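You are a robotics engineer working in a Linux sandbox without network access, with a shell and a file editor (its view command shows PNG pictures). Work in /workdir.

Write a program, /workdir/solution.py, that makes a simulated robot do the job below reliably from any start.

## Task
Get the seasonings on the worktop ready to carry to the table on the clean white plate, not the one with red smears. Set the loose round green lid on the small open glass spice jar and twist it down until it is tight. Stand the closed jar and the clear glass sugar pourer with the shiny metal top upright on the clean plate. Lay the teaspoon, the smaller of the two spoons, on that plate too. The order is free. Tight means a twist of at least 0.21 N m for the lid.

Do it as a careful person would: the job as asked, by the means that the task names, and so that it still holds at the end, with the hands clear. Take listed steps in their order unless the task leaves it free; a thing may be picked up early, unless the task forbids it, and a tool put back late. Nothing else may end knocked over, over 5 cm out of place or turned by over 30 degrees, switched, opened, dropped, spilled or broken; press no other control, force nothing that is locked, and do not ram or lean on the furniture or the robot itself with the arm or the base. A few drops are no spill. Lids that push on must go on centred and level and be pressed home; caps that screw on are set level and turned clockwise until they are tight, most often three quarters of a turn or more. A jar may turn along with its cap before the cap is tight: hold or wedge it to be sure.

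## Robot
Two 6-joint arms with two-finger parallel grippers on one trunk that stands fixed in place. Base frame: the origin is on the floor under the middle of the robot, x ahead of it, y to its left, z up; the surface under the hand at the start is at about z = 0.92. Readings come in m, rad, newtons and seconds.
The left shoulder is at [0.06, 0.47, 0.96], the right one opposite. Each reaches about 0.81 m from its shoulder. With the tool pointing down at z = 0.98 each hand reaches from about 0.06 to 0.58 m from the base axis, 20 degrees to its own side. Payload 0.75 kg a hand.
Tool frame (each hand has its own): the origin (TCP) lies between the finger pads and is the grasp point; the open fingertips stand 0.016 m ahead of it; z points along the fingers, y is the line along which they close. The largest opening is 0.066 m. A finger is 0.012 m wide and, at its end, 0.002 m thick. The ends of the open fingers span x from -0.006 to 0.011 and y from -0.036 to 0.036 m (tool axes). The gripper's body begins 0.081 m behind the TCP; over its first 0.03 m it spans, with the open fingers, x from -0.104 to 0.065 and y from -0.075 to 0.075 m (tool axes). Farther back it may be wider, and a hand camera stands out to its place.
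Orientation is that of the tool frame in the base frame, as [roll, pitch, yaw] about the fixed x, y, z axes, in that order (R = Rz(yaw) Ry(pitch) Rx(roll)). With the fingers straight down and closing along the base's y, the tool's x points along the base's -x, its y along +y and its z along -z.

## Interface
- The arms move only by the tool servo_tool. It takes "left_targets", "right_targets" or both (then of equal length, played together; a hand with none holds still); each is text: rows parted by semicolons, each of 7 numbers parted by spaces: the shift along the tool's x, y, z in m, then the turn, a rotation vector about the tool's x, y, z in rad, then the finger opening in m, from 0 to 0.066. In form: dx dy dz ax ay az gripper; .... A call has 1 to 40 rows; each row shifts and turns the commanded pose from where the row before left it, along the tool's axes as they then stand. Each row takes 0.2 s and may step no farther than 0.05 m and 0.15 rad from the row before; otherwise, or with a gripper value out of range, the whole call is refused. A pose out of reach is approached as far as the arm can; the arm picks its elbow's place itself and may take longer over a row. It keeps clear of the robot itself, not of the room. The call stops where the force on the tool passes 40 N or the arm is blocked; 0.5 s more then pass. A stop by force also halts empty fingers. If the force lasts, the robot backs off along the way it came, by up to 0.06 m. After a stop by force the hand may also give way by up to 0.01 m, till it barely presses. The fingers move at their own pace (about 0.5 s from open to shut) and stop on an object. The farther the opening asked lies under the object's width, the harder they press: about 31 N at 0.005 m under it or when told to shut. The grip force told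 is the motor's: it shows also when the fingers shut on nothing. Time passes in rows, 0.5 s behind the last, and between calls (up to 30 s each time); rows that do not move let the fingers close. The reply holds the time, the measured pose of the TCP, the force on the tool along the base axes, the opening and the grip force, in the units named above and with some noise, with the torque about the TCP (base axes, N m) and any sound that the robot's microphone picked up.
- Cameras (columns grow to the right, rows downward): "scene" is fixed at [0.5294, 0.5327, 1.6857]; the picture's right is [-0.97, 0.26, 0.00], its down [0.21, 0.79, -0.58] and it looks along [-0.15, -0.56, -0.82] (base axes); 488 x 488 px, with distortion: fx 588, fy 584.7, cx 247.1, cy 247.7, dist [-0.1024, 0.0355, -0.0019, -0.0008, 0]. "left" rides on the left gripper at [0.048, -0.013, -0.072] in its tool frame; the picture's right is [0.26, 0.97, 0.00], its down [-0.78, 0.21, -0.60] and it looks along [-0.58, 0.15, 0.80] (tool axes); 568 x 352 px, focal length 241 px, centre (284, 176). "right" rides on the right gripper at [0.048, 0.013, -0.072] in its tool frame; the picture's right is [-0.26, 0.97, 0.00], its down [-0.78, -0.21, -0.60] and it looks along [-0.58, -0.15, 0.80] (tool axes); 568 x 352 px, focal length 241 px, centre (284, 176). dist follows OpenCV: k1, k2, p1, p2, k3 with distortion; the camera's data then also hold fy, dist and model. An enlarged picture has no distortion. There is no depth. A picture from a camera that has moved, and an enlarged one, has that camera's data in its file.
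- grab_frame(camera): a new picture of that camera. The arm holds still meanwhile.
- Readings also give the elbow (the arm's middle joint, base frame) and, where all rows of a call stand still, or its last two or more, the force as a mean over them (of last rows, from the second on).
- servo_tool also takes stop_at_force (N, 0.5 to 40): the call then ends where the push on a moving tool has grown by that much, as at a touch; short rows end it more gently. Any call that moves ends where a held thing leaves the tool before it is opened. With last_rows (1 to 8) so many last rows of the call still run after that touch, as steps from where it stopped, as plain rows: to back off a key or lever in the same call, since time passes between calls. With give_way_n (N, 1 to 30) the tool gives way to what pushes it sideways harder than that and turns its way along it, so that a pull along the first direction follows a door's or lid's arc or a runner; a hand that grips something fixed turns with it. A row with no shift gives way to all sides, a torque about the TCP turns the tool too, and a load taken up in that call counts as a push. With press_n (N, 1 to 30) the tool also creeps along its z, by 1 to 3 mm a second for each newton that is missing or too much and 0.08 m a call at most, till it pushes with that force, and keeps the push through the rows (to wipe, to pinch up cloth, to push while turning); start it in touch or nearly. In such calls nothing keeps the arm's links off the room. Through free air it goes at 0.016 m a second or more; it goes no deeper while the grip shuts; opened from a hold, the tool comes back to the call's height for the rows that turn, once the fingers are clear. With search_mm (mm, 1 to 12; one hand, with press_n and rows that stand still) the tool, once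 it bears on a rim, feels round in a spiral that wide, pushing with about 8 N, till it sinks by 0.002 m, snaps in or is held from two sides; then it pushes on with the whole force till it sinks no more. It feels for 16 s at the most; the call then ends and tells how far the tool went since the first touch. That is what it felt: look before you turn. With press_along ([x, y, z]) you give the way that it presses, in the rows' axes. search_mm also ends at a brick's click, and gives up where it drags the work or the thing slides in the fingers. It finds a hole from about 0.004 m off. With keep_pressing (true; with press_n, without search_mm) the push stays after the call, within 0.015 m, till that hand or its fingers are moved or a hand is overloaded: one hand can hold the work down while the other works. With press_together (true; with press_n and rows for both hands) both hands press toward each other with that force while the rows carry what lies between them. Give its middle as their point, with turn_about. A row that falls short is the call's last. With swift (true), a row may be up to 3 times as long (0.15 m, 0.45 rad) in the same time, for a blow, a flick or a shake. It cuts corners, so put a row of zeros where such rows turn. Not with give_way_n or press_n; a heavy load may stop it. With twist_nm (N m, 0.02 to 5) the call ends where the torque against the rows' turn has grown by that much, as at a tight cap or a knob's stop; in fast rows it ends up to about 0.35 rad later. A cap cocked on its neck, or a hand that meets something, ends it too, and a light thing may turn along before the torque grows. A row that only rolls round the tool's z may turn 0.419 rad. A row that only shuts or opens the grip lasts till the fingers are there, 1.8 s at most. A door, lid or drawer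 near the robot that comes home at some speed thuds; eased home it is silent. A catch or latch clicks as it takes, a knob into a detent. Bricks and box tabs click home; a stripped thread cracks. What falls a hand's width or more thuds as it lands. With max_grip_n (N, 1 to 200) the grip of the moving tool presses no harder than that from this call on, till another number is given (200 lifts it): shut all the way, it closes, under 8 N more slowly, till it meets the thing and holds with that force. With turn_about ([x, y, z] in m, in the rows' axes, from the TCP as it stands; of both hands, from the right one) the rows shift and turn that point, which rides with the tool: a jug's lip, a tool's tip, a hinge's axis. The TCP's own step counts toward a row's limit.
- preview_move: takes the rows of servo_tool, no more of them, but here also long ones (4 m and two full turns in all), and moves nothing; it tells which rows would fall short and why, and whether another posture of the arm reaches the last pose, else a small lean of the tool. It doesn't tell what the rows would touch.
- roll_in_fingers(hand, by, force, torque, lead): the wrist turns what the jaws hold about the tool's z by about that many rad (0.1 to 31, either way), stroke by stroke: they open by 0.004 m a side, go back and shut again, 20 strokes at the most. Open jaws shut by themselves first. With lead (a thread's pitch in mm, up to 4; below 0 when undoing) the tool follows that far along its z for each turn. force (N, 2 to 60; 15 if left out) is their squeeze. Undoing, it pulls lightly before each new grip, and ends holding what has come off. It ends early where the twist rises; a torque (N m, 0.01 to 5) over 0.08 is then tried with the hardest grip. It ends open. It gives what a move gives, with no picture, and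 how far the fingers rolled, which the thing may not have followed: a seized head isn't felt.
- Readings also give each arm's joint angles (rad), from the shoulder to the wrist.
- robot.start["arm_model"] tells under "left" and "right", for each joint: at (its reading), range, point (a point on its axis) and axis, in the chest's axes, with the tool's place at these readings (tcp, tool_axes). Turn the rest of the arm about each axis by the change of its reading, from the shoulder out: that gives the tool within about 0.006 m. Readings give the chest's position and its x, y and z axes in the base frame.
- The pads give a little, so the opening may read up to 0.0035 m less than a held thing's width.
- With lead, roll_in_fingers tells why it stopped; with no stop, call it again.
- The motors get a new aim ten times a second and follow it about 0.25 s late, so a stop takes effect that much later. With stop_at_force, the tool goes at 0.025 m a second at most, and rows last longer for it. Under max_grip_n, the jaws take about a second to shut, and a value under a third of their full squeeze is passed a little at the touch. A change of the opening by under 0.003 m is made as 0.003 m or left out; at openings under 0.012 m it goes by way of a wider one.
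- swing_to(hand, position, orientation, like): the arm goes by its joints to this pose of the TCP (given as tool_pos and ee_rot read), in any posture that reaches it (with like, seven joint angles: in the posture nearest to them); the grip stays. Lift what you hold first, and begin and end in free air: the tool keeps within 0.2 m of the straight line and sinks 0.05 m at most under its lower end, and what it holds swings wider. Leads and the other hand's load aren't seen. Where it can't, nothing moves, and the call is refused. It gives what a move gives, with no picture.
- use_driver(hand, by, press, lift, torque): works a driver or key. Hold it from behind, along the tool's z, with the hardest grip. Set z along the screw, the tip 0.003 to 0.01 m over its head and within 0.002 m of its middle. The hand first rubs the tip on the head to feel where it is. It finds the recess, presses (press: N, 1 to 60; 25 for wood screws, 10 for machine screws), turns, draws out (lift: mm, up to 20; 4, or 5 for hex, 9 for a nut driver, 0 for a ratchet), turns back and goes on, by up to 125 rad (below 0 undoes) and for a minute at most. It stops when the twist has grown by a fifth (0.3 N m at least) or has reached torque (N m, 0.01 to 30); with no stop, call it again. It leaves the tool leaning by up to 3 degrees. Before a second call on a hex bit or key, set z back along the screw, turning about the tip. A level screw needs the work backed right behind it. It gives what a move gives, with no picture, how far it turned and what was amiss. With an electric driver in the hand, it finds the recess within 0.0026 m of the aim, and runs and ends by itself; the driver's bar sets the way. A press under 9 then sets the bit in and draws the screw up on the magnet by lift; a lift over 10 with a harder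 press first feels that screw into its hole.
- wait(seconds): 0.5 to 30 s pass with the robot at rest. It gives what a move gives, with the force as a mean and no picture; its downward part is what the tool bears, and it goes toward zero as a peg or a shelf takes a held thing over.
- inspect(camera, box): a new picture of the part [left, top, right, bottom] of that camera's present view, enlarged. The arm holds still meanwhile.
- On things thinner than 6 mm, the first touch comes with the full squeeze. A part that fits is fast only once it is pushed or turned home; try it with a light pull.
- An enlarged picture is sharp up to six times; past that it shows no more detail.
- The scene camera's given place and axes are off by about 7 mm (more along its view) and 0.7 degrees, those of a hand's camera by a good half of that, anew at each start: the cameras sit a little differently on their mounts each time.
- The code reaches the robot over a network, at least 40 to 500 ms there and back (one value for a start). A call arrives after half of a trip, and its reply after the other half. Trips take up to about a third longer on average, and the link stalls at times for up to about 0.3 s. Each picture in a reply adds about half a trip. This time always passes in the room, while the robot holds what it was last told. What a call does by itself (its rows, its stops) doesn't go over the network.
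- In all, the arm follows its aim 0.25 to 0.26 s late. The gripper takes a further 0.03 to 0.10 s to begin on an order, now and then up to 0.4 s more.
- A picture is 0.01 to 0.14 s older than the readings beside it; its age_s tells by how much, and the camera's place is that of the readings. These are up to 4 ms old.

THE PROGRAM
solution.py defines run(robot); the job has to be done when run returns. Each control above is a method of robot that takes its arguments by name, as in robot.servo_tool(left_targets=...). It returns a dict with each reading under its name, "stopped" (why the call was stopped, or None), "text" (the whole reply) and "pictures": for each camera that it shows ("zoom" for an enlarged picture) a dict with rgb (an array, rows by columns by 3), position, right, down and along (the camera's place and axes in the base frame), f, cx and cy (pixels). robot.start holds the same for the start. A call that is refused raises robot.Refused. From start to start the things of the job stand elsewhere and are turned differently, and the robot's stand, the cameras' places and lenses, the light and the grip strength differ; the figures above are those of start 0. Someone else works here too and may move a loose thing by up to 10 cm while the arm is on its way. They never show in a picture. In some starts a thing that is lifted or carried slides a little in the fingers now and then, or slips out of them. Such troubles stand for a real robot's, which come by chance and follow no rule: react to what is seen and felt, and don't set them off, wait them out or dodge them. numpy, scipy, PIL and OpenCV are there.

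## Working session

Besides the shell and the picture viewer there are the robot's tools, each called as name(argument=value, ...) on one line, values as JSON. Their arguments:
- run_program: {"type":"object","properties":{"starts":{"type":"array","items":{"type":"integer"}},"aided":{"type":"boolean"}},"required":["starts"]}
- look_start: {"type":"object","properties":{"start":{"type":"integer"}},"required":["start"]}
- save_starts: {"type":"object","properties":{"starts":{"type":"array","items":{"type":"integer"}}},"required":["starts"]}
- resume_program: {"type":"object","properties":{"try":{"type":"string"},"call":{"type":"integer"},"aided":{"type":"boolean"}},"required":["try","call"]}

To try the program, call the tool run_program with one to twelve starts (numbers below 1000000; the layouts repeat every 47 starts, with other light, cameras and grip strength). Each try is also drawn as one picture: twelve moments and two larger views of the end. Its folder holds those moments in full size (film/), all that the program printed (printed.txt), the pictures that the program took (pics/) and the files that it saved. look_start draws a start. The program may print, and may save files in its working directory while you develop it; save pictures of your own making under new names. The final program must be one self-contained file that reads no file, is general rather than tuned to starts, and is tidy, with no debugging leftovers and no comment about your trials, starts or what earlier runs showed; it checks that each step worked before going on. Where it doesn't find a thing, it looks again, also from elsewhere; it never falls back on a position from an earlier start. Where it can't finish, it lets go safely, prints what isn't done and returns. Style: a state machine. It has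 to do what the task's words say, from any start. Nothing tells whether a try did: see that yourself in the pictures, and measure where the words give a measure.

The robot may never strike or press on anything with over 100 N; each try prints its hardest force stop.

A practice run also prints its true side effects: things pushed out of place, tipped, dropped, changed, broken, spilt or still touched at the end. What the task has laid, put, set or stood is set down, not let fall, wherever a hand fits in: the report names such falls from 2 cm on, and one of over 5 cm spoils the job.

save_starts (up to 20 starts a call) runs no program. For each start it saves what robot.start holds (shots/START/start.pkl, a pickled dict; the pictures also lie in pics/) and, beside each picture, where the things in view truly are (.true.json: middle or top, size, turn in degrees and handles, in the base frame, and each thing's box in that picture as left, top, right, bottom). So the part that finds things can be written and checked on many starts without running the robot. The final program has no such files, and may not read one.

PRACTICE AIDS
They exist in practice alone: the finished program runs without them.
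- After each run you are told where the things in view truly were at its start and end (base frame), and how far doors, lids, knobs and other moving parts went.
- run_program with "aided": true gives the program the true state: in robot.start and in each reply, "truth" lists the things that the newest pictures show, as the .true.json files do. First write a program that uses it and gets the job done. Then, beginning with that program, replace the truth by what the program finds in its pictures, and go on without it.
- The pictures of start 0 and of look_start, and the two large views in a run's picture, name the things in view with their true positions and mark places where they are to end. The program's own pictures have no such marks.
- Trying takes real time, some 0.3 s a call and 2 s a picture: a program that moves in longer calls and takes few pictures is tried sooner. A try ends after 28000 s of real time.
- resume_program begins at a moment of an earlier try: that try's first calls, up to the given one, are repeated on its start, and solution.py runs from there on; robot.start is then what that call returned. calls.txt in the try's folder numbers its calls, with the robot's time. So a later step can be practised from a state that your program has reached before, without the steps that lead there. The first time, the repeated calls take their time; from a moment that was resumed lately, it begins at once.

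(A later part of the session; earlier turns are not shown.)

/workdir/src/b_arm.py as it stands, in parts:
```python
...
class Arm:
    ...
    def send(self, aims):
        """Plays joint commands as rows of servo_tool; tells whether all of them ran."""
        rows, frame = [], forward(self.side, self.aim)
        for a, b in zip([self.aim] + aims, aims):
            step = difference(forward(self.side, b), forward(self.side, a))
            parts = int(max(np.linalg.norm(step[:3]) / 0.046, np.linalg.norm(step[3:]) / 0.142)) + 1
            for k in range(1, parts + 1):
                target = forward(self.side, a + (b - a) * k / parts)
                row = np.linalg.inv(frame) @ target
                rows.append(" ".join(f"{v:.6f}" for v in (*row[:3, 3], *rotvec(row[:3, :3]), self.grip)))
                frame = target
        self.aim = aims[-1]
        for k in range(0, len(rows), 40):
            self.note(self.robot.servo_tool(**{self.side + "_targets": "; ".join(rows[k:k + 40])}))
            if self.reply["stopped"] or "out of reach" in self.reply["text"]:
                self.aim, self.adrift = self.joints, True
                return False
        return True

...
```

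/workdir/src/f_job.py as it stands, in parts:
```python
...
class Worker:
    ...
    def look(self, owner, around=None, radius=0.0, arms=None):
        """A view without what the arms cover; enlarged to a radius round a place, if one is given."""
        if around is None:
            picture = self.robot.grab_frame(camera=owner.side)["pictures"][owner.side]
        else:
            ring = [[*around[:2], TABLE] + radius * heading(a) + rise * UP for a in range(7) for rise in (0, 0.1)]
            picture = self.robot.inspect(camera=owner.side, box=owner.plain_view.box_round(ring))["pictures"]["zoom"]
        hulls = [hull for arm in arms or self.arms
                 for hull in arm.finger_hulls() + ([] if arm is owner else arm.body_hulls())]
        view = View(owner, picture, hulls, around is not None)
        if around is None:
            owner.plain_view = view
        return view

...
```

View /workdir/runs/038_start46/film.png

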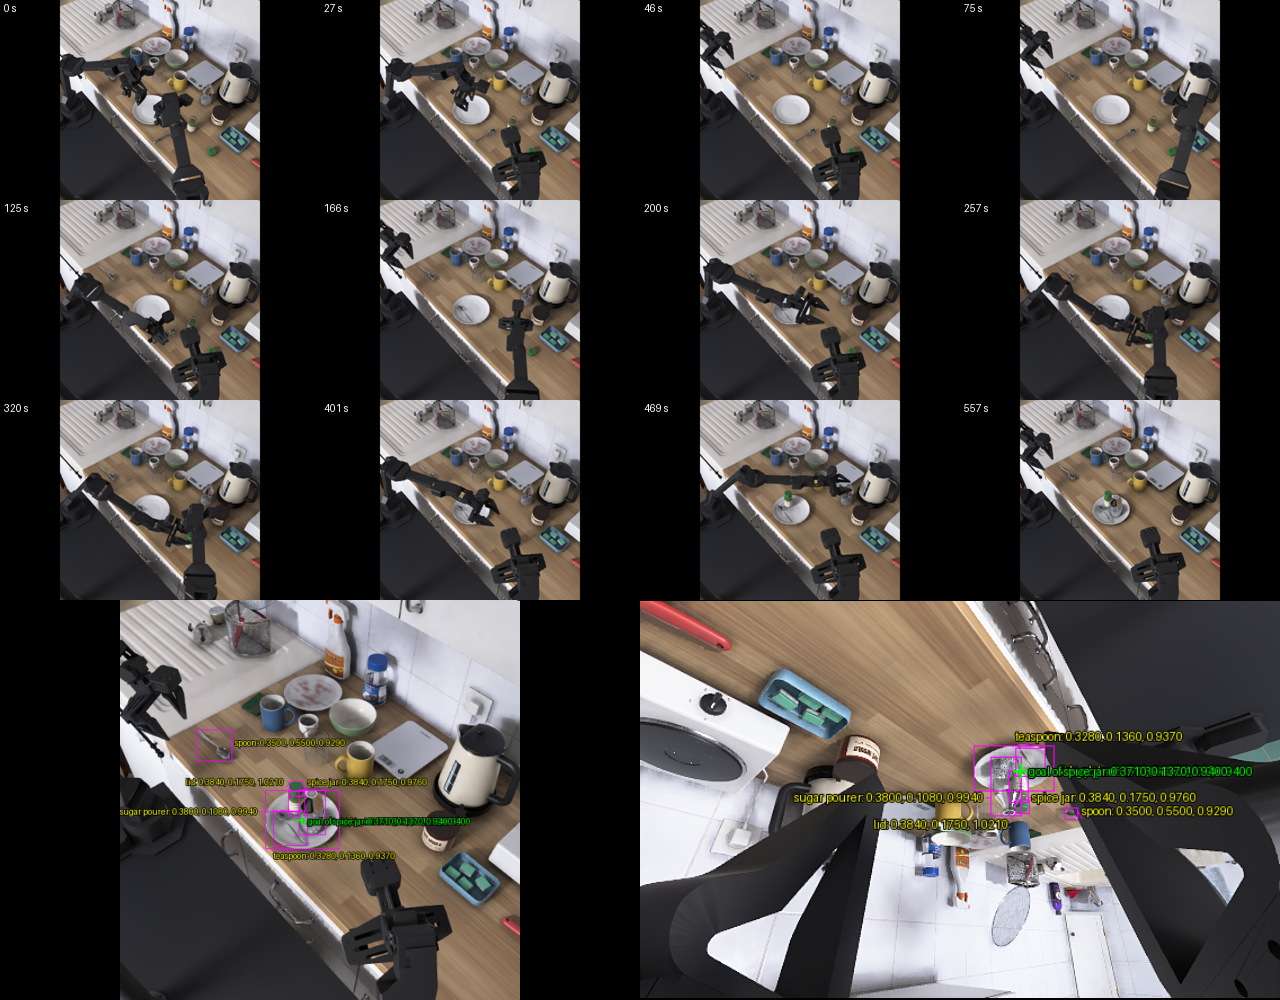

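View /workdir/runs/038_start5027/film.png

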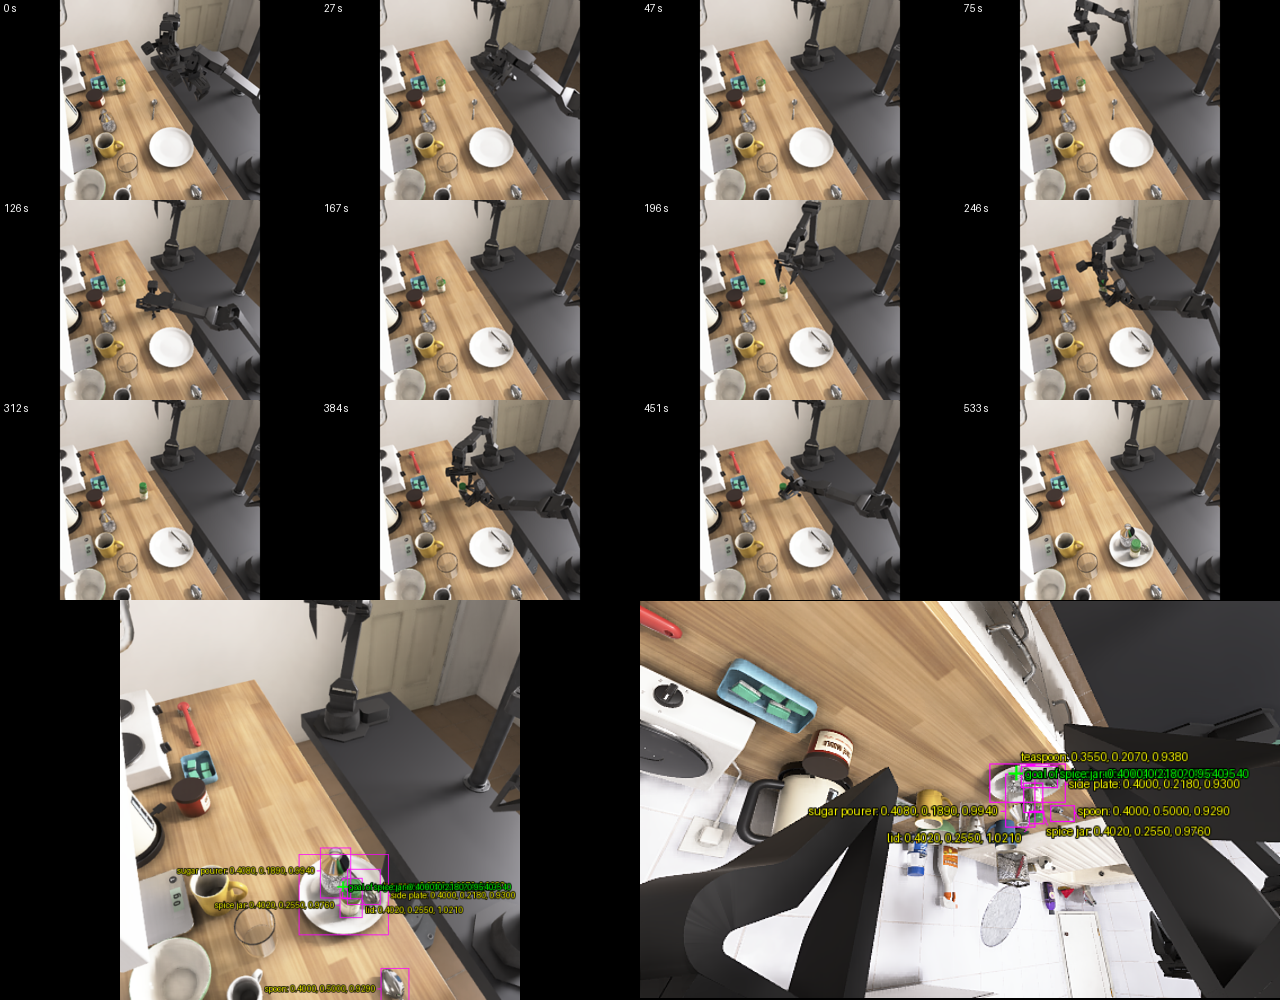

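```bash
cd /workdir && awk '{printf "%s|", $0} NR%6==0{print ""}' runs/038_start46/calls.txt | sed 's/servo_tool/S/g; s/grab_frame/G/g; s/inspect/I/g' | tail -28; echo; ls runs/038_start46/pics | tail -80 | tr '\n' ' '
```

```text
193 334.4 s S|194 335.9 s S|195 337.6 s S|196 346.3 s S|197 347.6 s S|198 349.9 s S|
199 352.4 s S|200 358.7 s S|201 358.8 s I|202 359.1 s I|203 359.4 s I|204 366.2 s S|
205 366.4 s I|206 366.6 s I|207 366.9 s G|208 369.3 s S|209 369.5 s I|210 369.7 s I|
211 370.0 s G|212 373.0 s S|213 374.1 s S|214 375.9 s S|215 380.4 s S|216 380.5 s I|
217 380.8 s I|218 381.1 s G|219 385.5 s S|220 386.8 s S|221 387.9 s S|222 388.9 s S|
223 390.0 s S|224 391.9 s S|225 393.3 s S|226 395.8 s S|227 396.9 s S|228 399.4 s S|
229 400.6 s S|230 405.9 s S|231 406.1 s I|232 406.4 s I|233 406.6 s I|234 407.0 s I|
235 407.2 s I|236 407.5 s I|237 407.9 s I|238 408.2 s I|239 408.5 s I|240 408.8 s I|
241 409.1 s I|242 409.4 s I|243 416.1 s S|244 416.3 s I|245 416.6 s I|246 416.9 s G|
247 419.2 s S|248 419.4 s I|249 419.7 s I|250 419.9 s G|251 423.1 s S|252 424.2 s S|
253 425.4 s S|254 430.6 s S|255 430.8 s I|256 431.1 s I|257 431.4 s G|258 433.4 s S|
259 433.6 s I|260 433.9 s I|261 434.1 s G|262 438.0 s S|263 438.2 s I|264 438.4 s I|
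265 438.7 s G|266 439.0 s I|267 439.3 s I|268 439.5 s G|269 441.5 s S|270 442.6 s S|
271 444.5 s S|272 445.7 s S|273 448.2 s S|274 450.1 s S|275 455.0 s S|276 455.1 s I|
277 455.4 s I|278 455.7 s I|279 463.0 s S|280 463.1 s I|281 463.4 s I|282 463.7 s G|
283 465.7 s S|284 465.9 s I|285 466.1 s I|286 466.4 s G|287 469.4 s S|288 470.5 s S|
289 471.5 s S|290 473.3 s S|291 475.8 s S|292 476.6 s swing_to|293 478.0 s S|294 478.9 s swing_to|
295 480.5 s S|296 481.3 s swing_to|297 482.8 s S|298 484.7 s S|299 486.9 s S|300 487.9 s S|
301 489.8 s S|302 491.9 s S|303 494.2 s S|304 495.2 s swing_to|305 496.9 s S|306 502.9 s S|
307 503.1 s I|308 503.4 s I|309 503.7 s I|310 504.0 s I|311 504.3 s I|312 504.6 s I|
313 505.1 s I|314 505.4 s I|315 505.7 s I|316 506.0 s I|317 506.3 s I|318 506.6 s I|
319 514.6 s S|320 514.7 s I|321 515.0 s I|322 515.3 s G|323 516.7 s S|324 516.8 s I|
325 517.1 s I|326 517.4 s G|327 520.2 s S|328 521.3 s S|329 522.5 s S|330 525.0 s S|
331 525.9 s swing_to|332 527.3 s S|333 528.2 s swing_to|334 529.6 s S|335 530.6 s swing_to|336 536.9 s S|
337 537.0 s I|338 537.3 s I|339 537.6 s G|340 539.5 s S|341 541.4 s S|342 543.1 s S|
343 545.6 s S|344 546.8 s S|345 552.1 s S|346 552.3 s I|347 552.6 s I|348 552.8 s I|
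349 553.3 s I|350 553.6 s I|351 553.8 s I|352 554.1 s I|353 554.4 s I|354 554.7 s I|
355 555.1 s I|356 555.4 s I|357 555.7 s I|358 556.1 s I|359 556.4 s I|360 556.7 s I|

317_left.json 317_left.png 319_zoom.json 319_zoom.png 320_zoom.json 320_zoom.png 321_left.json 321_left.png 344_zoom.json 344_zoom.png 345_zoom.json 345_zoom.png 346_zoom.json 346_zoom.png 347_zoom.json 347_zoom.png 348_zoom.json 348_zoom.png 349_zoom.json 349_zoom.png 350_zoom.json 350_zoom.png 351_zoom.json 351_zoom.png 352_zoom.json 352_zoom.png 353_zoom.json 353_zoom.png 354_zoom.json 354_zoom.png 355_zoom.json 355_zoom.png 357_zoom.json 357_zoom.png 358_zoom.json 358_zoom.png 359_right.json 359_right.png 361_zoom.json 361_zoom.png 362_zoom.json 362_zoom.png 363_right.json 363_right.png 375_zoom.json 375_zoom.png 376_zoom.json 376_zoom.png 377_right.json 377_right.png 385_zoom.json 385_zoom.png 386_zoom.json 386_zoom.png 387_zoom.json 387_zoom.png 388_zoom.json 388_zoom.png 389_zoom.json 389_zoom.png 390_zoom.json 390_zoom.png 391_zoom.json 391_zoom.png 392_zoom.json 392_zoom.png 393_zoom.json 393_zoom.png 394_zoom.json 394_zoom.png 395_zoom.json 395_zoom.png 396_zoom.json 396_zoom.png 397_zoom.json 397_zoom.png 398_zoom.json 398_zoom.png 399_zoom.json 399_zoom.png 
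```

```bash
cd /workdir && awk '{printf "%s|", $0} NR%8==0{print ""}' runs/038_start5027/calls.txt | sed 's/servo_tool/S/g; s/grab_frame/G/g; s/inspect/I/g' | sed -n 14,40p; echo; ls runs/038_start5027/pics | tr '\n' ' ' | cut -c1-4000; ls src tools
```

```text
105 209.8 s I|106 210.2 s G|107 213.2 s S|108 213.3 s I|109 213.6 s I|110 213.9 s G|111 216.9 s S|112 218.0 s S|
113 219.3 s S|114 220.4 s S|115 222.2 s S|116 226.5 s S|117 226.7 s I|118 226.9 s G|119 229.3 s S|120 229.5 s I|
121 229.8 s G|122 233.1 s S|123 234.2 s S|124 236.0 s S|125 242.7 s S|126 244.3 s S|127 244.5 s G|128 244.8 s G|
129 246.5 s S|130 247.6 s S|131 266.2 s S|132 268.7 s S|133 271.2 s S|134 273.7 s S|135 276.3 s S|136 277.9 s S|
137 278.1 s G|138 278.4 s G|139 280.6 s S|140 281.7 s S|141 283.2 s S|142 284.7 s S|143 287.2 s S|144 288.1 s swing_to|
145 292.6 s S|146 293.9 s S|147 296.2 s S|148 298.8 s S|149 300.9 s S|150 302.1 s swing_to|151 307.4 s S|152 307.6 s I|
153 307.9 s I|154 308.1 s I|155 308.5 s I|156 308.8 s I|157 309.1 s I|158 309.5 s I|159 309.8 s I|160 310.1 s I|
161 310.4 s I|162 310.8 s I|163 311.0 s I|164 311.4 s I|165 311.7 s I|166 312.0 s I|167 318.9 s S|168 319.1 s I|
169 319.4 s I|170 319.7 s G|171 322.7 s S|172 322.9 s I|173 323.2 s I|174 323.5 s G|175 326.4 s S|176 327.5 s S|
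177 328.6 s S|178 330.4 s S|179 335.1 s S|180 336.9 s S|181 337.1 s G|182 337.4 s G|183 339.3 s S|184 340.4 s S|
185 341.5 s S|186 342.6 s S|187 343.9 s S|188 345.2 s S|189 346.0 s S|190 347.1 s S|191 348.2 s S|192 349.4 s S|
193 350.5 s S|194 351.6 s S|195 352.7 s S|196 353.8 s S|197 354.9 s S|198 355.9 s S|199 357.2 s S|200 358.7 s S|
201 364.2 s S|202 364.4 s G|203 364.7 s G|204 366.5 s S|205 367.6 s S|206 368.7 s S|207 370.5 s S|208 371.8 s S|
209 372.9 s S|210 374.0 s S|211 375.1 s S|212 376.2 s S|213 377.3 s S|214 378.4 s S|215 379.5 s S|216 380.6 s S|
217 381.7 s S|218 382.6 s S|219 383.9 s S|220 385.4 s S|221 391.0 s S|222 391.1 s G|223 391.4 s G|224 393.3 s S|
225 394.4 s S|226 395.5 s S|227 396.6 s S|228 398.4 s S|229 399.6 s S|230 400.5 s S|231 401.6 s S|232 402.7 s S|
233 404.1 s S|234 405.1 s S|235 406.2 s S|236 407.1 s S|237 408.0 s S|238 408.9 s S|239 409.8 s S|240 410.7 s S|
241 411.6 s S|242 412.5 s S|243 413.8 s S|244 415.3 s S|245 417.0 s S|246 425.1 s S|247 426.4 s S|248 428.7 s S|
249 431.2 s S|250 437.5 s S|251 437.7 s I|252 438.0 s I|253 438.2 s I|254 444.6 s S|255 444.8 s I|256 445.1 s I|
257 445.4 s G|258 447.6 s S|259 447.8 s I|260 448.1 s I|261 448.3 s G|262 451.4 s S|263 452.4 s S|264 453.6 s S|
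265 455.4 s S|266 461.2 s S|267 461.4 s I|268 461.7 s I|269 462.0 s G|270 464.3 s S|271 464.4 s I|272 464.8 s I|
273 465.0 s G|274 469.1 s S|275 469.3 s I|276 469.6 s I|277 469.9 s G|278 470.2 s I|279 470.5 s I|280 470.8 s G|
281 472.8 s S|282 474.7 s S|283 476.9 s S|284 479.6 s S|285 481.2 s S|286 485.5 s S|287 485.7 s I|288 486.0 s I|
289 486.3 s I|290 493.1 s S|291 493.3 s I|292 493.6 s I|293 493.9 s G|294 495.9 s S|295 496.1 s I|296 496.5 s I|
297 496.8 s G|298 499.8 s S|299 500.9 s S|300 502.2 s S|301 510.1 s S|302 510.2 s I|303 510.6 s I|304 511.0 s G|
305 513.4 s S|306 514.5 s S|307 516.6 s S|308 517.9 s S|309 520.2 s S|310 521.7 s S|311 527.6 s S|312 527.8 s I|
313 528.1 s I|314 528.4 s I|315 528.9 s I|316 529.2 s I|317 529.5 s I|318 529.8 s I|319 530.1 s I|320 530.4 s I|

000_left.json 000_left.png 000_right.json 000_right.png 000_scene.json 000_scene.png 008_left.json 008_left.png 011_left.json 011_left.png 013_left.json 013_left.png 016_left.json 016_left.png 018_left.json 018_left.png 021_left.json 021_left.png 023_left.json 023_left.png 026_left.json 026_left.png 028_left.json 028_left.png 032_right.json 032_right.png 035_right.json 035_right.png 037_right.json 037_right.png 040_right.json 040_right.png 042_right.json 042_right.png 045_right.json 045_right.png 047_right.json 047_right.png 050_right.json 050_right.png 052_right.json 052_right.png 055_scene.json 055_scene.png 056_zoom.json 056_zoom.png 057_zoom.json 057_zoom.png 058_zoom.json 058_zoom.png 061_zoom.json 061_zoom.png 062_zoom.json 062_zoom.png 063_left.json 063_left.png 065_zoom.json 065_zoom.png 066_zoom.json 066_zoom.png 067_left.json 067_left.png 078_zoom.json 078_zoom.png 079_zoom.json 079_zoom.png 080_left.json 080_left.png 091_zoom.json 091_zoom.png 092_zoom.json 092_zoom.png 093_zoom.json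 093_zoom.png 095_zoom.json 095_zoom.png 096_zoom.json 096_zoom.png 097_right.json 097_right.png 099_zoom.json 099_zoom.png 101_zoom.json 101_zoom.png 102_right.json 102_right.png 107_zoom.json 107_zoom.png 108_zoom.json 108_zoom.png 109_right.json 109_right.png 110_zoom.json 110_zoom.png 111_zoom.json 111_zoom.png 112_right.json 112_right.png 121_zoom.json 121_zoom.png 122_zoom.json 122_zoom.png 123_zoom.json 123_zoom.png 126_zoom.json 126_zoom.png 127_zoom.json 127_zoom.png 128_left.json 128_left.png 130_zoom.json 130_zoom.png 131_zoom.json 131_zoom.png 132_left.json 132_left.png 140_zoom.json 140_zoom.png 141_right.json 141_right.png 143_zoom.json 143_zoom.png 144_right.json 144_right.png 151_left.json 151_left.png 152_right.json 152_right.png 168_left.json 168_left.png 169_right.json 169_right.png 186_zoom.json 186_zoom.png 187_zoom.json 187_zoom.png 188_zoom.json 188_zoom.png 189_zoom.json 189_zoom.png 190_zoom.json 190_zoom.png 191_zoom.json 191_zoom.png 192_zoom.json 192_zoom.png 193_zoom.json 193_zoom.png 194_zoom.json 194_zoom.png 195_zoom.json 195_zoom.png 196_zoom.json 196_zoom.png 197_zoom.json 197_zoom.png 198_zoom.json 198_zoom.png 199_zoom.json 199_zoom.png 200_zoom.json 200_zoom.png 203_zoom.json 203_zoom.png 204_zoom.json 204_zoom.png 205_left.json 205_left.png 207_zoom.json 207_zoom.png 208_zoom.json 208_zoom.png 209_left.json 209_left.png 217_left.json 217_left.png 218_right.json 218_right.png 239_left.json 239_left.png 241_right.json 241_right.png 261_left.json 261_left.png 262_right.json 262_right.png 292_zoom.json 292_zoom.png 293_zoom.json 293_zoom.png 294_zoom.json 294_zoom.png 296_zoom.json 296_zoom.png 297_zoom.json 297_zoom.png 298_left.json 298_left.png 300_zoom.json 300_zoom.png 301_zoom.json 301_zoom.png 302_left.json 302_left.png 309_zoom.json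 309_zoom.png 310_zoom.json 310_zoom.png 311_left.json 311_left.png 313_zoom.json 313_zoom.png 314_zoom.json 314_zoom.png 315_left.json 315_left.png 317_zoom.json 317_zoom.png 318_zoom.json 318_zoom.png 319_left.json 319_left.png 320_zoom.json 320_zoom.png 321_zoom.json 321_zoom.png 322_left.json 322_left.png 330_zoom.json 330_zoom.png 331_zoom.json 331_zoom.png 332_zoom.json 332_zoom.png 334_zoom.json 334_zoom.png 335_zoom.json 335_zoom.png 336_right.json 336_right.png 338_zoom.json 338_zoom.png 339_zoom.json 339_zoom.png 340_right.json 340_right.png 346_zoom.json 346_zoom.png 347_zoom.json 347_zoom.png 348_right.json 348_right.png 356_zoom.json 356_zoom.png 357_zoom.json 357_zoom.png 358_zoom.json 358_zoom.png 359_zoom.json 359_zoom.png 361_zoom.json 361_zoom.png 362_zoom.json 362_zoom.png 363_zoom.json 363_zoom.png 364_zoom.json 364_zoom.png 365_zoom.json 365_zoom.png 366_zoom.json 366_zoom.png 367_zoom.json 367_zoom.png 368_zoom.json 368_zoom.png 369_zoom.json 369_zoom.png 370_zoom.json 370_zoom.png 371_zoom.json 371_zoom.png 
src:
a_kin.py
b_arm.py
c_cal.py
d_find.py
e_plan.py
f_job.py

tools:
after_stats.py
again_eval.py
aims.py
align.py
ba.py
build.py
cands.py
cast.py
cast_plot.py
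drops.py
dry.py
ds.py
ed.py
fit.py
found.py
geo.py
held_ds.py
kin.py
lib.py
margin.py
mc.py
mont.py
ov.py
pou_ds.py
pou_try.py
rd.py
regress.py
regress_show.py
replay_again.py
replay_review.py
resume.py
runner.py
scene_cal.py
scene_cal2.py
seat_ds.py
seat_stats.py
snapjob.py
stats_.py
stress.py
sum.py
svy.py
tr.py
```

```bash
cd /workdir && wc -l src/*.py && cat src/b_arm.py
```

```text
  106 src/a_kin.py
  221 src/b_arm.py
  282 src/c_cal.py
  130 src/d_find.py
  393 src/e_plan.py
  569 src/f_job.py
 1701 total
# ---------------------------------------------------------------- arms

# What calibration finds for an arm: joint offsets, shift and turn of the camera on its mount,
# shift of the fingers on the wrist, shift and tilt of the arm's foot.
ERROR_SPREAD = np.array([0.012] * 3 + [0.045] * 3 + [0.004] * 3 + [0.005] * 3 + [0.001] * 3
                        + [0.004, 0.004, 0.002, 0.003, 0.003])
# How far a joint's command runs ahead of it when it turns forward and backward: a part from
# friction alone (rad) and a part that grows with the weight it bears (rad per N m).
LAG_FORWARD = np.array([[0.002, 0.006, 0.006, 0, 0.001, 0], [0, -0.0019, -0.0008, 0, -0.007, 0]])
LAG_BACKWARD = np.array([[-0.002, -0.016, 0.0, 0, -0.007, 0], [0, -0.0042, -0.0022, 0, -0.009, 0]])
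LEAST_TURN = np.array([0.001, 0.004, 0.001, 0, 0.001, 0])
# The hand behind its fingers as boxes in tool axes: finger rail, camera, housing, wrist.
HAND_BOXES = [((-0.03, 0.03), (-0.075, 0.075), (-0.111, -0.07)), ((0.02, 0.066), (-0.035, 0.035), (-0.1, -0.058)),
              ((-0.104, -0.03), (-0.03, 0.03), (-0.135, -0.085)), ((-0.035, 0.035), (-0.04, 0.04), (-0.24, -0.111))]
HAND_CORNERS = np.array([(0, 0.033, 0.016), (0, -0.033, 0.016)] + [c for b in HAND_BOXES for c in itertools.product(*b)])
FINGER_HULL = np.array([[0.01, 0, 0.016], [-0.001, 0, 0.016], [0.01, 0.002, 0.016], [0.029, 0, -0.042],
                        [0.029, 0.015, -0.042], [0.024, 0.035, -0.046], [-0.016, 0, -0.065], [-0.012, 0.06, -0.055]])


class SceneCamera:
    """The fixed camera, treated like one on a hand that never moves."""

    side, joints, width = "scene", None, 0.0
    spread = np.array([1e-6] * 6 + [0.008] * 3 + [0.012] * 3 + [1e-6] * 8)

    def __init__(self):
        self.errors = np.zeros(len(self.spread))
        self.wood, self.plain_view, self.trusted = [0.44, -0.04, 5.0], None, True

    @staticmethod
    def tool_at(joints, errors=None):
        return np.eye(4)


class Arm:
    """One arm, steered in true poses: it allows for its own errors and for the friction in its joints."""

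    spread = ERROR_SPREAD

    def __init__(self, robot, side):
        self.robot, self.side = robot, side
        self.errors = np.zeros(len(ERROR_SPREAD))
        self.grip, self.load = OPEN, 0.0
        self.wood, self.plain_view = [0.44, -0.04, 5.0], None
        self.note(robot.start)
        self.aim, self.adrift = self.joints, True

    def note(self, reply):
        self.reply = reply
        self.width = reply[self.side + "_gripper_width"]
        q = np.delete(reply[self.side + "_joint angles"], 2) * ([-1, 1, 1, -1, 1, -1] if self.side == "left" else 1)
        slopes = jacobian(lambda x: forward(self.side, x), q)[:3]
        self.joints = q + np.linalg.pinv(slopes) @ (reply[self.side + "_tool_pos"] - forward(self.side, q)[:3, 3])

    def foot(self, errors):
        tilt = rot([errors[18], errors[19], 0])
        return pose(errors[15:18] + SHOULDER[self.side] - tilt @ SHOULDER[self.side], tilt)

    def tool_at(self, joints, errors=None):
        errors = self.errors if errors is None else errors
        return self.foot(errors) @ forward(self.side, joints + errors[:6]) @ pose(errors[12:15])

    @property
    def tool(self):
        return self.tool_at(self.joints)

    def finger_hulls(self):
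        return [apply(self.tool, (FINGER_HULL + [0, self.width / 2, 0]) * [1, side, 1]) for side in (-1, 1)]

    def body_hulls(self):
        """Corners of the hand's parts, the forearm and the upper arm."""
        cube = 0.04 * np.array(list(itertools.product((-1, 1), repeat=3)))
        wrist, elbow = apply(self.tool, [0, 0, -HAND]), np.array(self.reply[self.side + "_elbow"])
        return ([apply(self.tool, list(itertools.product(*box))) for box in HAND_BOXES]
                + [np.r_[wrist + cube, elbow + 1.5 * cube], np.r_[elbow + 1.5 * cube, SHOULDER[self.side] + 2 * cube]])

    def azimuth(self, point):
        return np.arctan2(*(point[:2] - SHOULDER[self.side][:2])[::-1])

    def reach(self, point):
        return np.linalg.norm(point[:2] - SHOULDER[self.side][:2])

    def solve(self, target, margin=0.0):
        """The joint readings at which the tool truly has this pose, or None if it is out of reach."""
        frame = np.linalg.inv(self.foot(self.errors)) @ target @ pose(-self.errors[12:15])
        q = inverse(self.side, frame)
        if q is not None and abs(q[4]) < 0.35:
            # The wrist is nearly straight: keep the hand in the arm's plane, or the forearm would flip.
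            turn = wrap(self.azimuth(frame[:3, 3]) - np.arctan2(frame[1, 2], frame[0, 2]))
            q = inverse(self.side, pose(frame[:3, 3], rot_z(turn) @ frame[:3, :3])) if abs(turn) < 0.06 else None
        if q is None:
            return None
        q = q - self.errors[:6]
        return q if np.all(q > JOINT_LOW + margin) and np.all(q < JOINT_HIGH - margin) else None

    def lag(self, q, ways):
        """How far the commands must run ahead before the joints follow, each going its way."""
        arms = np.sin([q[1] + ELBOW_SET, q[1] + q[2], q[1] + q[2] + q[4]])
        shares = arms * (np.array([6.4, 3.8, 0.7]) + 9.8 * self.load * np.array([UPPER_ARM, FOREARM, HAND]))
        torque = np.array([0, shares.sum(), shares[1:].sum(), 0, shares[2], 0])
        return np.where(ways > 0, LAG_FORWARD[0] + LAG_FORWARD[1] * torque, LAG_BACKWARD[0] + LAG_BACKWARD[1] * torque)

    def send(self, aims):
        """Plays joint commands as rows of servo_tool; tells whether all of them ran."""
        rows, frame = [], forward(self.side, self.aim)
        for a, b in zip([self.aim] + aims, aims):
            step = difference(forward(self.side, b), forward(self.side, a))
            parts = int(max(np.linalg.norm(step[:3]) / 0.046, np.linalg.norm(step[3:]) / 0.142)) + 1
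            for k in range(1, parts + 1):
                target = forward(self.side, a + (b - a) * k / parts)
                row = np.linalg.inv(frame) @ target
                rows.append(" ".join(f"{v:.6f}" for v in (*row[:3, 3], *rotvec(row[:3, :3]), self.grip)))
                frame = target
        self.aim = aims[-1]
        for k in range(0, len(rows), 40):
            self.note(self.robot.servo_tool(**{self.side + "_targets": "; ".join(rows[k:k + 40])}))
            if self.reply["stopped"] or "out of reach" in self.reply["text"]:
                self.aim, self.adrift = self.joints, True
                return False
        return True

    def lead(self, path):
        """The commands that lead the joints along a path of readings, each ahead by its lag."""
        lead, turned, aims = self.aim - self.joints, self.joints, []
        for q in path:
            moving = abs(q - turned) >= LEAST_TURN
            lead = np.where(moving, self.lag(q, np.sign(q - turned)), lead)
            turned = np.where(moving, q, turned)
            aims.append(turned + lead)
        return aims

    def follow(self, path):
        """Follows a path of readings, taking it up again after a stop that the posture explains: the servo falls
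        short at a straight wrist, and friction reads as a large force at a straight elbow."""
        for _ in range(6):
            if self.send(self.lead(path)):
                return True
            if self.reply["stopped"] and not ("force" in self.reply["stopped"] and self.joints[2] < 0.9):
                break
            self.anchor()
            path = path[np.argmin([np.linalg.norm(difference(self.tool_at(q), self.tool)) for q in path]):]
        return False

    def swing(self, target):
        """Goes to a pose joint by joint, for long ways high over the things."""
        start, end = self.joints, self.solve(target)
        step = difference(target, self.tool)
        count = max(np.linalg.norm(step[:3]) / 0.028, np.linalg.norm(step[3:]) / 0.1, abs(end - start).max() / 0.1)
        for rise in np.arange(0, 0.4, 0.04):
            path = [start + s * (end - start) - [0, rise * np.sin(np.pi * s), 0, 0, 0, 0] for s in ease(count)]
            heights = [apply(self.tool_at(q), HAND_CORNERS)[:, 2].min() for q in path]
            if min(heights) > min(heights[0], heights[-1]) - 0.008:
                break
        return self.follow(path)

    def glide(self, targets, pace):
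        """Goes through poses in straight lines, by `pace` a row."""
        corners = [self.tool] + list(targets)
        steps = [difference(b, a) for a, b in zip(corners, corners[1:])]
        marks = np.cumsum([0] + [max(np.linalg.norm(s[:3]), 0.15 * np.linalg.norm(s[3:]), 1e-6) for s in steps])
        path = []
        for s in ease(marks[-1] / pace):
            k = min(np.searchsorted(marks, s * marks[-1]), len(steps)) - 1
            part = steps[k] * (s * marks[-1] - marks[k]) / (marks[k + 1] - marks[k])
            path.append(self.solve(pose(corners[k][:3, 3] + part[:3], rot(part[3:]) @ corners[k][:3, :3]), -0.05))
        return self.follow([q for q in path if q is not None] or [self.joints])

    def settle(self, target, within=0.0013):
        """Corrects what friction has left over; the sticky shoulder is moved only if it must be."""
        weights = np.array([1 / 0.0003] * 3 + [1 / 0.005] * 3)
        for near in within * np.array([1, 1, 1.2, 1.5, 1.9, 2.3, 2.7, 3]):
            miss = difference(target, self.tool)
            if np.linalg.norm(miss[:3]) < near and np.linalg.norm(miss[3:]) < 12 * near:
                break
            slopes = jacobian(self.tool_at, self.joints) * weights[:, None]
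            for shoulder in (1 / 0.01, 1e5):
                damping = np.diag([10, shoulder, 10, 50, 10, 10]) ** 2
                change = np.linalg.solve(slopes.T @ slopes + damping, slopes.T @ (miss * weights))
                if abs(change[1]) > 0.004:
                    break
            ways = np.sign(change)
            slack = np.maximum(ways * (self.joints + self.lag(self.joints, ways) - self.aim) - LEAST_TURN / 2, 0)
            aim = self.aim + np.where(abs(change) >= LEAST_TURN, change + 0.8 * ways * slack * (LEAST_TURN > 0), 0)
            if not self.send([aim, aim]):
                break
        return np.linalg.norm(difference(target, self.tool)[:3])

    def anchor(self):
        """Ties the command to the arm's present place, if a call has left it unknown."""
        if not self.adrift:
            return
        here = forward(self.side, self.joints)
        with contextlib.suppress(self.robot.Refused):
            self.note(self.robot.swing_to(hand=self.side, position=here[:3, 3].tolist(),
                                          orientation=Rotation.from_matrix(here[:3, :3]).as_euler("xyz").tolist(),
                                          like=list(self.reply[self.side + "_joint angles"])))
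            self.aim, self.adrift = self.joints if inverse(self.side, here) is None else inverse(self.side, here), False

    def roll(self, angle):
        """Turns the wrist alone; gives the torque that it then meets."""
        self.send([self.aim + [0, 0, 0, 0, 0, angle]])
        return -self.tool[:3, 2] @ self.reply[self.side + "_torque"]

    def seek(self):
        """Presses what the hand holds down on a rim and feels round till it sinks; gives how far it sank."""
        rows = "; ".join([f"0 0 0 0 0 0 {self.grip}"] * 5)
        self.note(self.robot.servo_tool(**{self.side + "_targets": rows}, press_n=8, search_mm=5))
        self.aim, self.adrift = self.joints, True
        return -self.reply.get(f"the {self.side} tool went since the first touch", [0, 0, 0])[2]

    def set_grip(self, opening):
        self.grip = float(np.clip(opening, 0, OPEN))
        self.send([self.aim] * 2)


def ease(count):
    """Shares of a way that start and end gently, about `count` steps' worth."""
    t = np.linspace(0, 1, int(1.3 * count) + 3)[1:]
    return t - 0.8 * np.sin(2 * np.pi * t) / (2 * np.pi)
```

```bash
cd /workdir && sed -n 1,330p src/f_job.py
```

```text
# ---------------------------------------------------------------- seeing and handling

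# Poses of the hands for looking: azimuth toward the middle, reach, height, pitch, roll.
SURVEY = [(0.45, 0.32, 1.19, 0.0, -0.6), (0.57, 0.44, 1.13, 0.0, -1.6), (0.9, 0.42, 1.19, 0.15, -0.6),
          (1.05, 0.48, 1.13, 0.17, 0.0), (0.85, 0.51, 1.19, 0.5, 0.4), (0.75, 0.56, 1.13, 0.5, -0.2),
          (0.75, 0.45, 1.12, 0.0, 0.6), (0.5, 0.42, 1.19, 0.15, 1.2), (0.7, 0.36, 1.12, 0.6, 0.0)]
PARKED = (0.9, 0.19, 1.27, 0.45, 0.25)
THINGS = ("plate", "jar", "pourer", "lid", "spoon")
WEIGHTS = {"spoon": 0.02, "lid": 0.01, "jar": 0.1, "pourer": 0.25}
WIDTHS = {"spoon": (0.0011, 0.012), "lid": (0.031, 0.043), "jar": (0.036, 0.047), "pourer": (0.015, 0.036)}
# How far from its last place the teaspoon is sought: a spoon beyond that is the other one.
STRAY = {"spoon": 0.22}
# A jar that has slid down in the fingers would push the plate: it is checked at these distances from the plate's middle.
RIM_STOPS = (0.09, 0.135)
SLIDES = np.arange(0, 0.042, 0.002)


class Trouble(Exception):
    """A step didn't work out as planned."""


def station(arm, azimuth, reach, height, pitch, roll):
    side = 1 if arm.side == "left" else -1
    position = SHOULDER[arm.side] * [1, 1, 0] + reach * heading(-side * azimuth) + height * UP
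    return pose(position, tool_axes(-side * azimuth, pitch, side * roll))


class Worker:
    """The two arms and the cameras, with what they know of the scene: finds things and moves them."""

    def __init__(self, robot):
        self.robot = robot
        self.arms = self.left, self.right = Arm(robot, "left"), Arm(robot, "right")
        self.camera, self.scene = SceneCamera(), Scene()
        self.held = None
        self.doubts = {}
        self.false_alarms = collections.Counter()
        self.viewpoints = itertools.cycle([0.0, 0.12, -0.12])

    def trace(self, *a, **k):
        pass

    def look(self, owner, around=None, radius=0.0, arms=None):
        """A view without what the arms cover; enlarged to a radius round a place, if one is given."""
        if around is None:
            picture = self.robot.grab_frame(camera=owner.side)["pictures"][owner.side]
        else:
            ring = [[*around[:2], TABLE] + radius * heading(a) + rise * UP for a in range(7) for rise in (0, 0.1)]
            picture = self.robot.inspect(camera=owner.side, box=owner.plain_view.box_round(ring))["pictures"]["zoom"]
        hulls = [hull for arm in arms or self.arms
                 for hull in arm.finger_hulls() + ([] if arm is owner else arm.body_hulls())]
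        view = View(owner, picture, hulls, around is not None)
        if around is None:
            owner.plain_view = view
        return view

    def watch(self, place, radius):
        """Enlarged views of a place from the scene camera and from the parked hands."""
        owners = [self.camera] * self.camera.trusted + list(filter(self.is_parked, self.arms))
        return [self.look(owner, place, radius) for owner in owners]

    def look_round(self):
        """Views of the worktop from the hands' stations, which differ each time, and from the scene camera."""
        views, turn = [], next(self.viewpoints)
        for arm in self.arms:
            for azimuth, *rest in SURVEY:
                self.travel(arm, station(arm, azimuth + turn, *rest))
                views.append(self.look(arm))
            self.park(arm)
        self.look(self.camera)
        return views + self.watch([0.45, 0.0], 0.3)

    def unblocked(self, views, name, place):
        """The views without the parts where other things stand in front of this one."""
        middle = np.array([place[0], place[1], TABLE])
        frames = {other: self.scene.frame(other) for other in ("jar", "pourer") if other in self.scene.places}
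        if self.held:
            frames[self.held.name] = self.held.arm.tool @ np.linalg.inv(self.held.grasp)
        frames.pop(name, None)
        return [view.without([skin(other, frame) for other, frame in frames.items() if name == "plate"
                              or np.linalg.norm(frame[:3, 3] - view.eye) < np.linalg.norm(middle - view.eye)])
                for view in views]

    def search(self, name, views, near, within):
        """The score and the place of the best match for a thing, on the worktop or on the plate.

        A match that the cameras barely see counts less, and the expected place counts a little more."""
        scene, kind, fits = self.scene, self.scene.looks(name), []
        turns = (-1, 0, 1) if name == "spoon" else (0,)
        places = [near] + best_few(hints(kind, views, near, within, 0.0), lambda p: match(kind, p, views, 0.006)[0])
        if name != "plate" and "plate" in scene.places and scene.off_plate_centre(near) < within + 0.08:
            places += best_few(hints(kind, views, scene.places["plate"], 0.13, 0.008),
                               lambda p: scene.match(name, p, views, 0.006)[0])
        for place in places:
            clear = self.unblocked(views, name, place)
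            place = refine(place, lambda p, gap: scene.match(name, p, clear, gap)[0], turns)
            (score,), (seen,) = scene.match(name, place[None], clear, 0.004)
            fits.append((score * min(seen / 2.5, 1) * (place[0] > scene.edge), place))
        return max(fits, key=lambda fit: fit[0] + 0.1 * (fit is fits[0]))

    def review(self, arm, focus, skip=None):
        """Checks the things against new pictures; tells whether all are where they were."""
        scene, views, same = self.scene, self.watch(focus, 0.17) + [self.look(arm)], True
        for name in [name for name in THINGS if name in scene.places]:
            old = scene.places[name]
            clear = self.unblocked(views, name, old)
            (score,), (seen,) = scene.match(name, old[None], clear, 0.004)
            self.trace("review", thing=name, seen=seen, score=score, place=old)
            if seen < 0.5 or score > (0.12 if scene.on_plate(name) else 0.55) or name == skip:
                continue
            margin = 0.15 * (1 + self.false_alarms[name])
            better, new = self.search(name, clear, old, 0.13)
            if better > max(SURE[name], score + margin) and np.linalg.norm((new - old)[:2]) > 0.007:
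                self.trace("moved", thing=name, score=score, new=better, shift=(new - old) * 1000)
                scene.shift(name, new)
            elif score > 0.25 - margin:
                continue
            self.doubts[name], same = old, False
        return same

    def go(self, arm, targets, pace):
        if not arm.glide(targets, pace):
            raise Trouble(f"the {arm.side} arm was stopped: {arm.reply['stopped']}")

    def travel(self, arm, target):
        """Goes up and then over the things to a pose."""
        if target is None or arm.solve(target) is None:
            raise Trouble(f"the place is out of the {arm.side} arm's reach")
        high = above(arm, arm.tool)
        if high is not None and high[2, 3] > arm.tool[2, 3] + 0.01:
            self.go(arm, [high], 0.025)
        arm.grip = OPEN
        arm.anchor()
        if not arm.swing(target):
            raise Trouble(f"the {arm.side} arm was stopped: {arm.reply['stopped']}")

    def is_parked(self, arm):
        return np.linalg.norm(difference(station(arm, *PARKED), arm.tool)[:3]) < 0.04

    def park(self, *arms):
        for arm in arms:
            if not self.is_parked(arm):
                self.travel(arm, station(arm, *PARKED))

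    def approach(self, arm, tool, skip=None):
        """Brings a hand to its stand-off before a grasp; tells whether all is still as it was planned for."""
        near = stand_off(tool)
        self.travel(arm, above(arm, near))
        if not self.review(arm, tool[:3, 3], skip):
            return False
        self.go(arm, [near], 0.02)
        return self.review(arm, tool[:3, 3], skip)

    def take(self, name, arm, grasp, place):
        """Closes a hand on a thing from its stand-off."""
        tool = self.scene.frame(name, place) @ grasp
        arm.grip = OPENINGS[name]
        self.go(arm, [tool @ pose([0, 0, -0.02]), tool], 0.008)
        miss = arm.settle(tool)
        self.trace("at grasp", thing=name, miss=difference(arm.tool, tool), place=place)
        if miss > 0.005:
            raise Trouble(f"the hand didn't get to the {name}")
        arm.set_grip(0)
        self.trace("shut", thing=name, width=arm.width, miss=difference(arm.tool, tool))
        self.check_hold(name, arm)

    def pick_up(self, move):
        self.take(move.name, move.arm, move.grasp, move.start)
        self.held, move.arm.load = move, WEIGHTS[move.name]
        del self.scene.places[move.name]

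    @staticmethod
    def holds(name, arm):
        return WIDTHS[name][0] < arm.width < WIDTHS[name][1]

    def check_hold(self, name, arm):
        if not self.holds(name, arm):
            raise Trouble(f"the {name} isn't in the fingers as it should be")

    def release(self, arm, opening):
        arm.load = 0.0
        arm.set_grip(opening)
        self.go(arm, [arm.tool @ pose([0, 0, -0.02]), stand_off(arm.tool)], 0.01)

    def allow_for_slide(self):
        """Sees whether the held jar has slid down in the fingers, and raises the rest of its way by as much."""
        move = self.held
        foot = (move.arm.tool @ np.linalg.inv(move.grasp))[:3, 3]
        views = self.watch(foot, 0.12) + [self.look(move.arm)]
        scores = np.array([match(self.scene.looks("jar"), foot[None] * [1, 1, 0], views, 0.003, floor)[0][0]
                           for floor in foot[2] - TABLE - SLIDES])
        slide = SLIDES[scores.argmax()]
        self.trace("slide", thing="jar", slide=slide, best=scores.max(), none=scores[:3].max())
        if slide < 0.007 or scores.max() < scores[:3].max() + 0.03:
            return False
        move.grasp, move.way = shifted(move.grasp, slide * UP), [shifted(tool, slide * UP) for tool in move.way]
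        return True

    def carry_along(self, way):
        """Carries the held thing; the jar with stops before and on the plate's rim."""
        move, legs = self.held, [way]
        if move.name == "jar":
            feet = (np.array(way) @ np.linalg.inv(move.grasp))[:, :3, 3]
            legs = np.split(way, np.flatnonzero(np.diff(np.digitize(self.scene.off_plate_centre(feet), RIM_STOPS))) + 1)
        for leg in legs:
            self.go(move.arm, leg, 0.012)
            self.check_hold(move.name, move.arm)
            if move.name == "jar" and self.allow_for_slide() and leg is not legs[-1]:
                raise Trouble("the jar has slid in the fingers")

    def carry_to(self, goals):
        """Carries the held thing along its way, and on to another goal if the things there have moved."""
        move = part = self.held
        for _ in range(3):
            self.carry_along(part.way)
            self.trace("carried", thing=move.name, width=move.arm.width, miss=difference(move.arm.tool, part.way[-1]))
            if self.review(move.arm, part.goal):
                return part.goal
            planner = Planner(self.scene, move.name)
            part = planner.deliver(move.arm, part.goal, move.grasp, planner.best_reaches(move.arm, goals(), move.grasp, 3))
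            if part.arm is None:
                break
            move.way = move.way + part.way
        raise Trouble(f"there is no way to set the {move.name} down")

    def set_down(self, place):
        name, arm = self.held.name, self.held.arm
        tool = self.scene.frame(name, place) @ self.held.grasp
        self.go(arm, [shifted(tool, 0.008 * UP)], 0.006)
        arm.settle(shifted(tool, 0.008 * UP), 0.002)
        arm.glide([shifted(tool, -0.003 * UP)], 0.003)
        self.trace("down", thing=name, width=arm.width, miss=difference(arm.tool, tool))
        self.scene.places[name], self.doubts[name], self.held = place, place, None
        self.release(arm, OPENINGS[name])
        self.trace("placed", thing=name, goal=place)

    def let_go(self):
        """Takes a held thing back the way it came and sets it down, then takes both hands away."""
        move = self.held
        if move and self.holds(move.name, move.arm):
            here = np.argmin([np.linalg.norm(tool[:3, 3] - move.arm.tool[:3, 3]) for tool in move.way])
            self.go(move.arm, move.way[here::-1], 0.012)
            self.set_down(move.start)
        elif move:
            self.scene.places[move.name], self.held = move.arm.tool[:3, 3] * [1, 1, 0], None
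            move.arm.load = 0.0
        for arm in (self.right, self.left):
            arm.anchor()
            if arm.tool[2, 3] < TABLE + 0.17:
                self.release(arm, max(arm.grip, min(arm.width + 0.02, OPEN)))
            self.park(arm)

    def transfer(self, name, goals, arms, bound=TOO_COSTLY):
        """Carries a thing to one of the goals; tells whether there was a way to try it."""
        move = Planner(self.scene, name).move(arms, goals(), bound)
        self.trace("plan", thing=name, cost=move.cost, arm=move.arm and move.arm.side, goal=move.goal, grasp=move.grasp)
        if move.arm is None:
            return False
        self.park(self.right if move.arm is self.left else self.left)
        if self.approach(move.arm, self.scene.frame(name, move.start) @ move.grasp):
            self.pick_up(move)
            self.set_down(self.carry_to(goals))
        return True

    def bring(self, name, goals):
        """One move toward a thing's goals: straight there, nearer to the left hand, or a neighbour out of the way."""
        scene = self.scene
        for bound in (5.0, TOO_COSTLY):
            if self.transfer(name, goals, self.arms, bound):
                return
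            if name in RELAY_REACH and self.transfer(name, lambda: relay_spots(scene, self.left, name), self.arms, bound):
                return
        near = [(np.linalg.norm((place - scene.places[name])[:2]), other) for other, place in scene.places.items()
                if other not in (name, "plate") and not scene.on_plate(other)]
        for distance, other in sorted(near):
            if distance < 0.25 and self.transfer(
                    other, lambda: spots_apart(scene, *self.arms, other, name, distance + 0.06), self.arms):
                return
        raise Trouble(f"there is no free way for the {name}")


# ---------------------------------------------------------------- the job

# While it turns the lid, the right hand keeps its fingers this far round from the left hand's housing.
FINGER_BERTH = 0.7
# Torques (N m) beyond that of the free thread: the lid begins to bind, is tight, and is well past that.
BINDING, TIGHT, VERY_TIGHT = 0.11, 0.23, 0.36
# A lid that is tight after a smaller turn than this is cocked on the neck.
LEAST_TWIST = 3.0
# Heights at which the lid's lower edge may be while it is on the jar; over the last one it rests on the rim.
LID_HEIGHTS, LID_HIGH = np.arange(0.085, 0.105, 0.001), 0.0965
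# The left hand's pads centre the jar between them; along its fingers, the lid is tried at these offsets.
SEAT_OFFSETS = (0.0, 0.0, 0.005, -0.005, 0.01, -0.01)
# A lid that is pressed on sinks this far below the rim when it tips over the edge, and when it goes round the neck.
TIPPED, SEATED = 0.004, 0.0095
# How often a state may be entered.
PATIENCE = collections.defaultdict(lambda: 8, survey=3, choose=80, look_again=40, ready_jar=16, seat_lid=20, twist_lid=20)


class Job(Worker):
    """The state machine: each state is a method that does one step and returns the next state."""

    def __init__(self, robot):
        super().__init__(robot)
        self.visits = collections.Counter()
        self.lid_move, self.seat_offsets = None, iter(())
        self.torques, self.turned, self.tight = [0.08] * 3, 0.0, False

    def stroke(self):
        """The right wrist's angle at the start of a stroke on the lid, and the stroke's length."""
        jar = self.scene.places["jar"]
        start = self.right.azimuth(jar) - self.left.azimuth(jar) - np.pi / 2 + FINGER_BERTH
        return start, min(np.pi - 2 * FINGER_BERTH, JOINT_HIGH[5] - 0.15 - start)

    def cap_pose(self, place, floor, turn=0.0):
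        """The right hand's pose for a lid at a place and height, so far into a stroke."""
        axes = rot_z(self.right.azimuth(place) - self.stroke()[0] - turn)
        return pose([place[0], place[1], TABLE + floor], axes) @ CAP_HOLD

    def look_at_neck(self):
        """Views of the jar's top from the left hand and from the right one."""
        self.left.note(self.right.reply)
        return [self.look(self.left), self.look(self.right, arms=[self.right])]

    def see_lid(self, views, place, floors):
        """Finds the lid over the jar: its place and height."""
        score, seen_at, floor = fit_lid(place, views, floors)
        self.trace("lid", thing="lid", score=score, shift=(seen_at - place) * 1000, floor=floor, place=seen_at)
        if score < 0.15:
            raise Trouble("the lid isn't where it should be")
```

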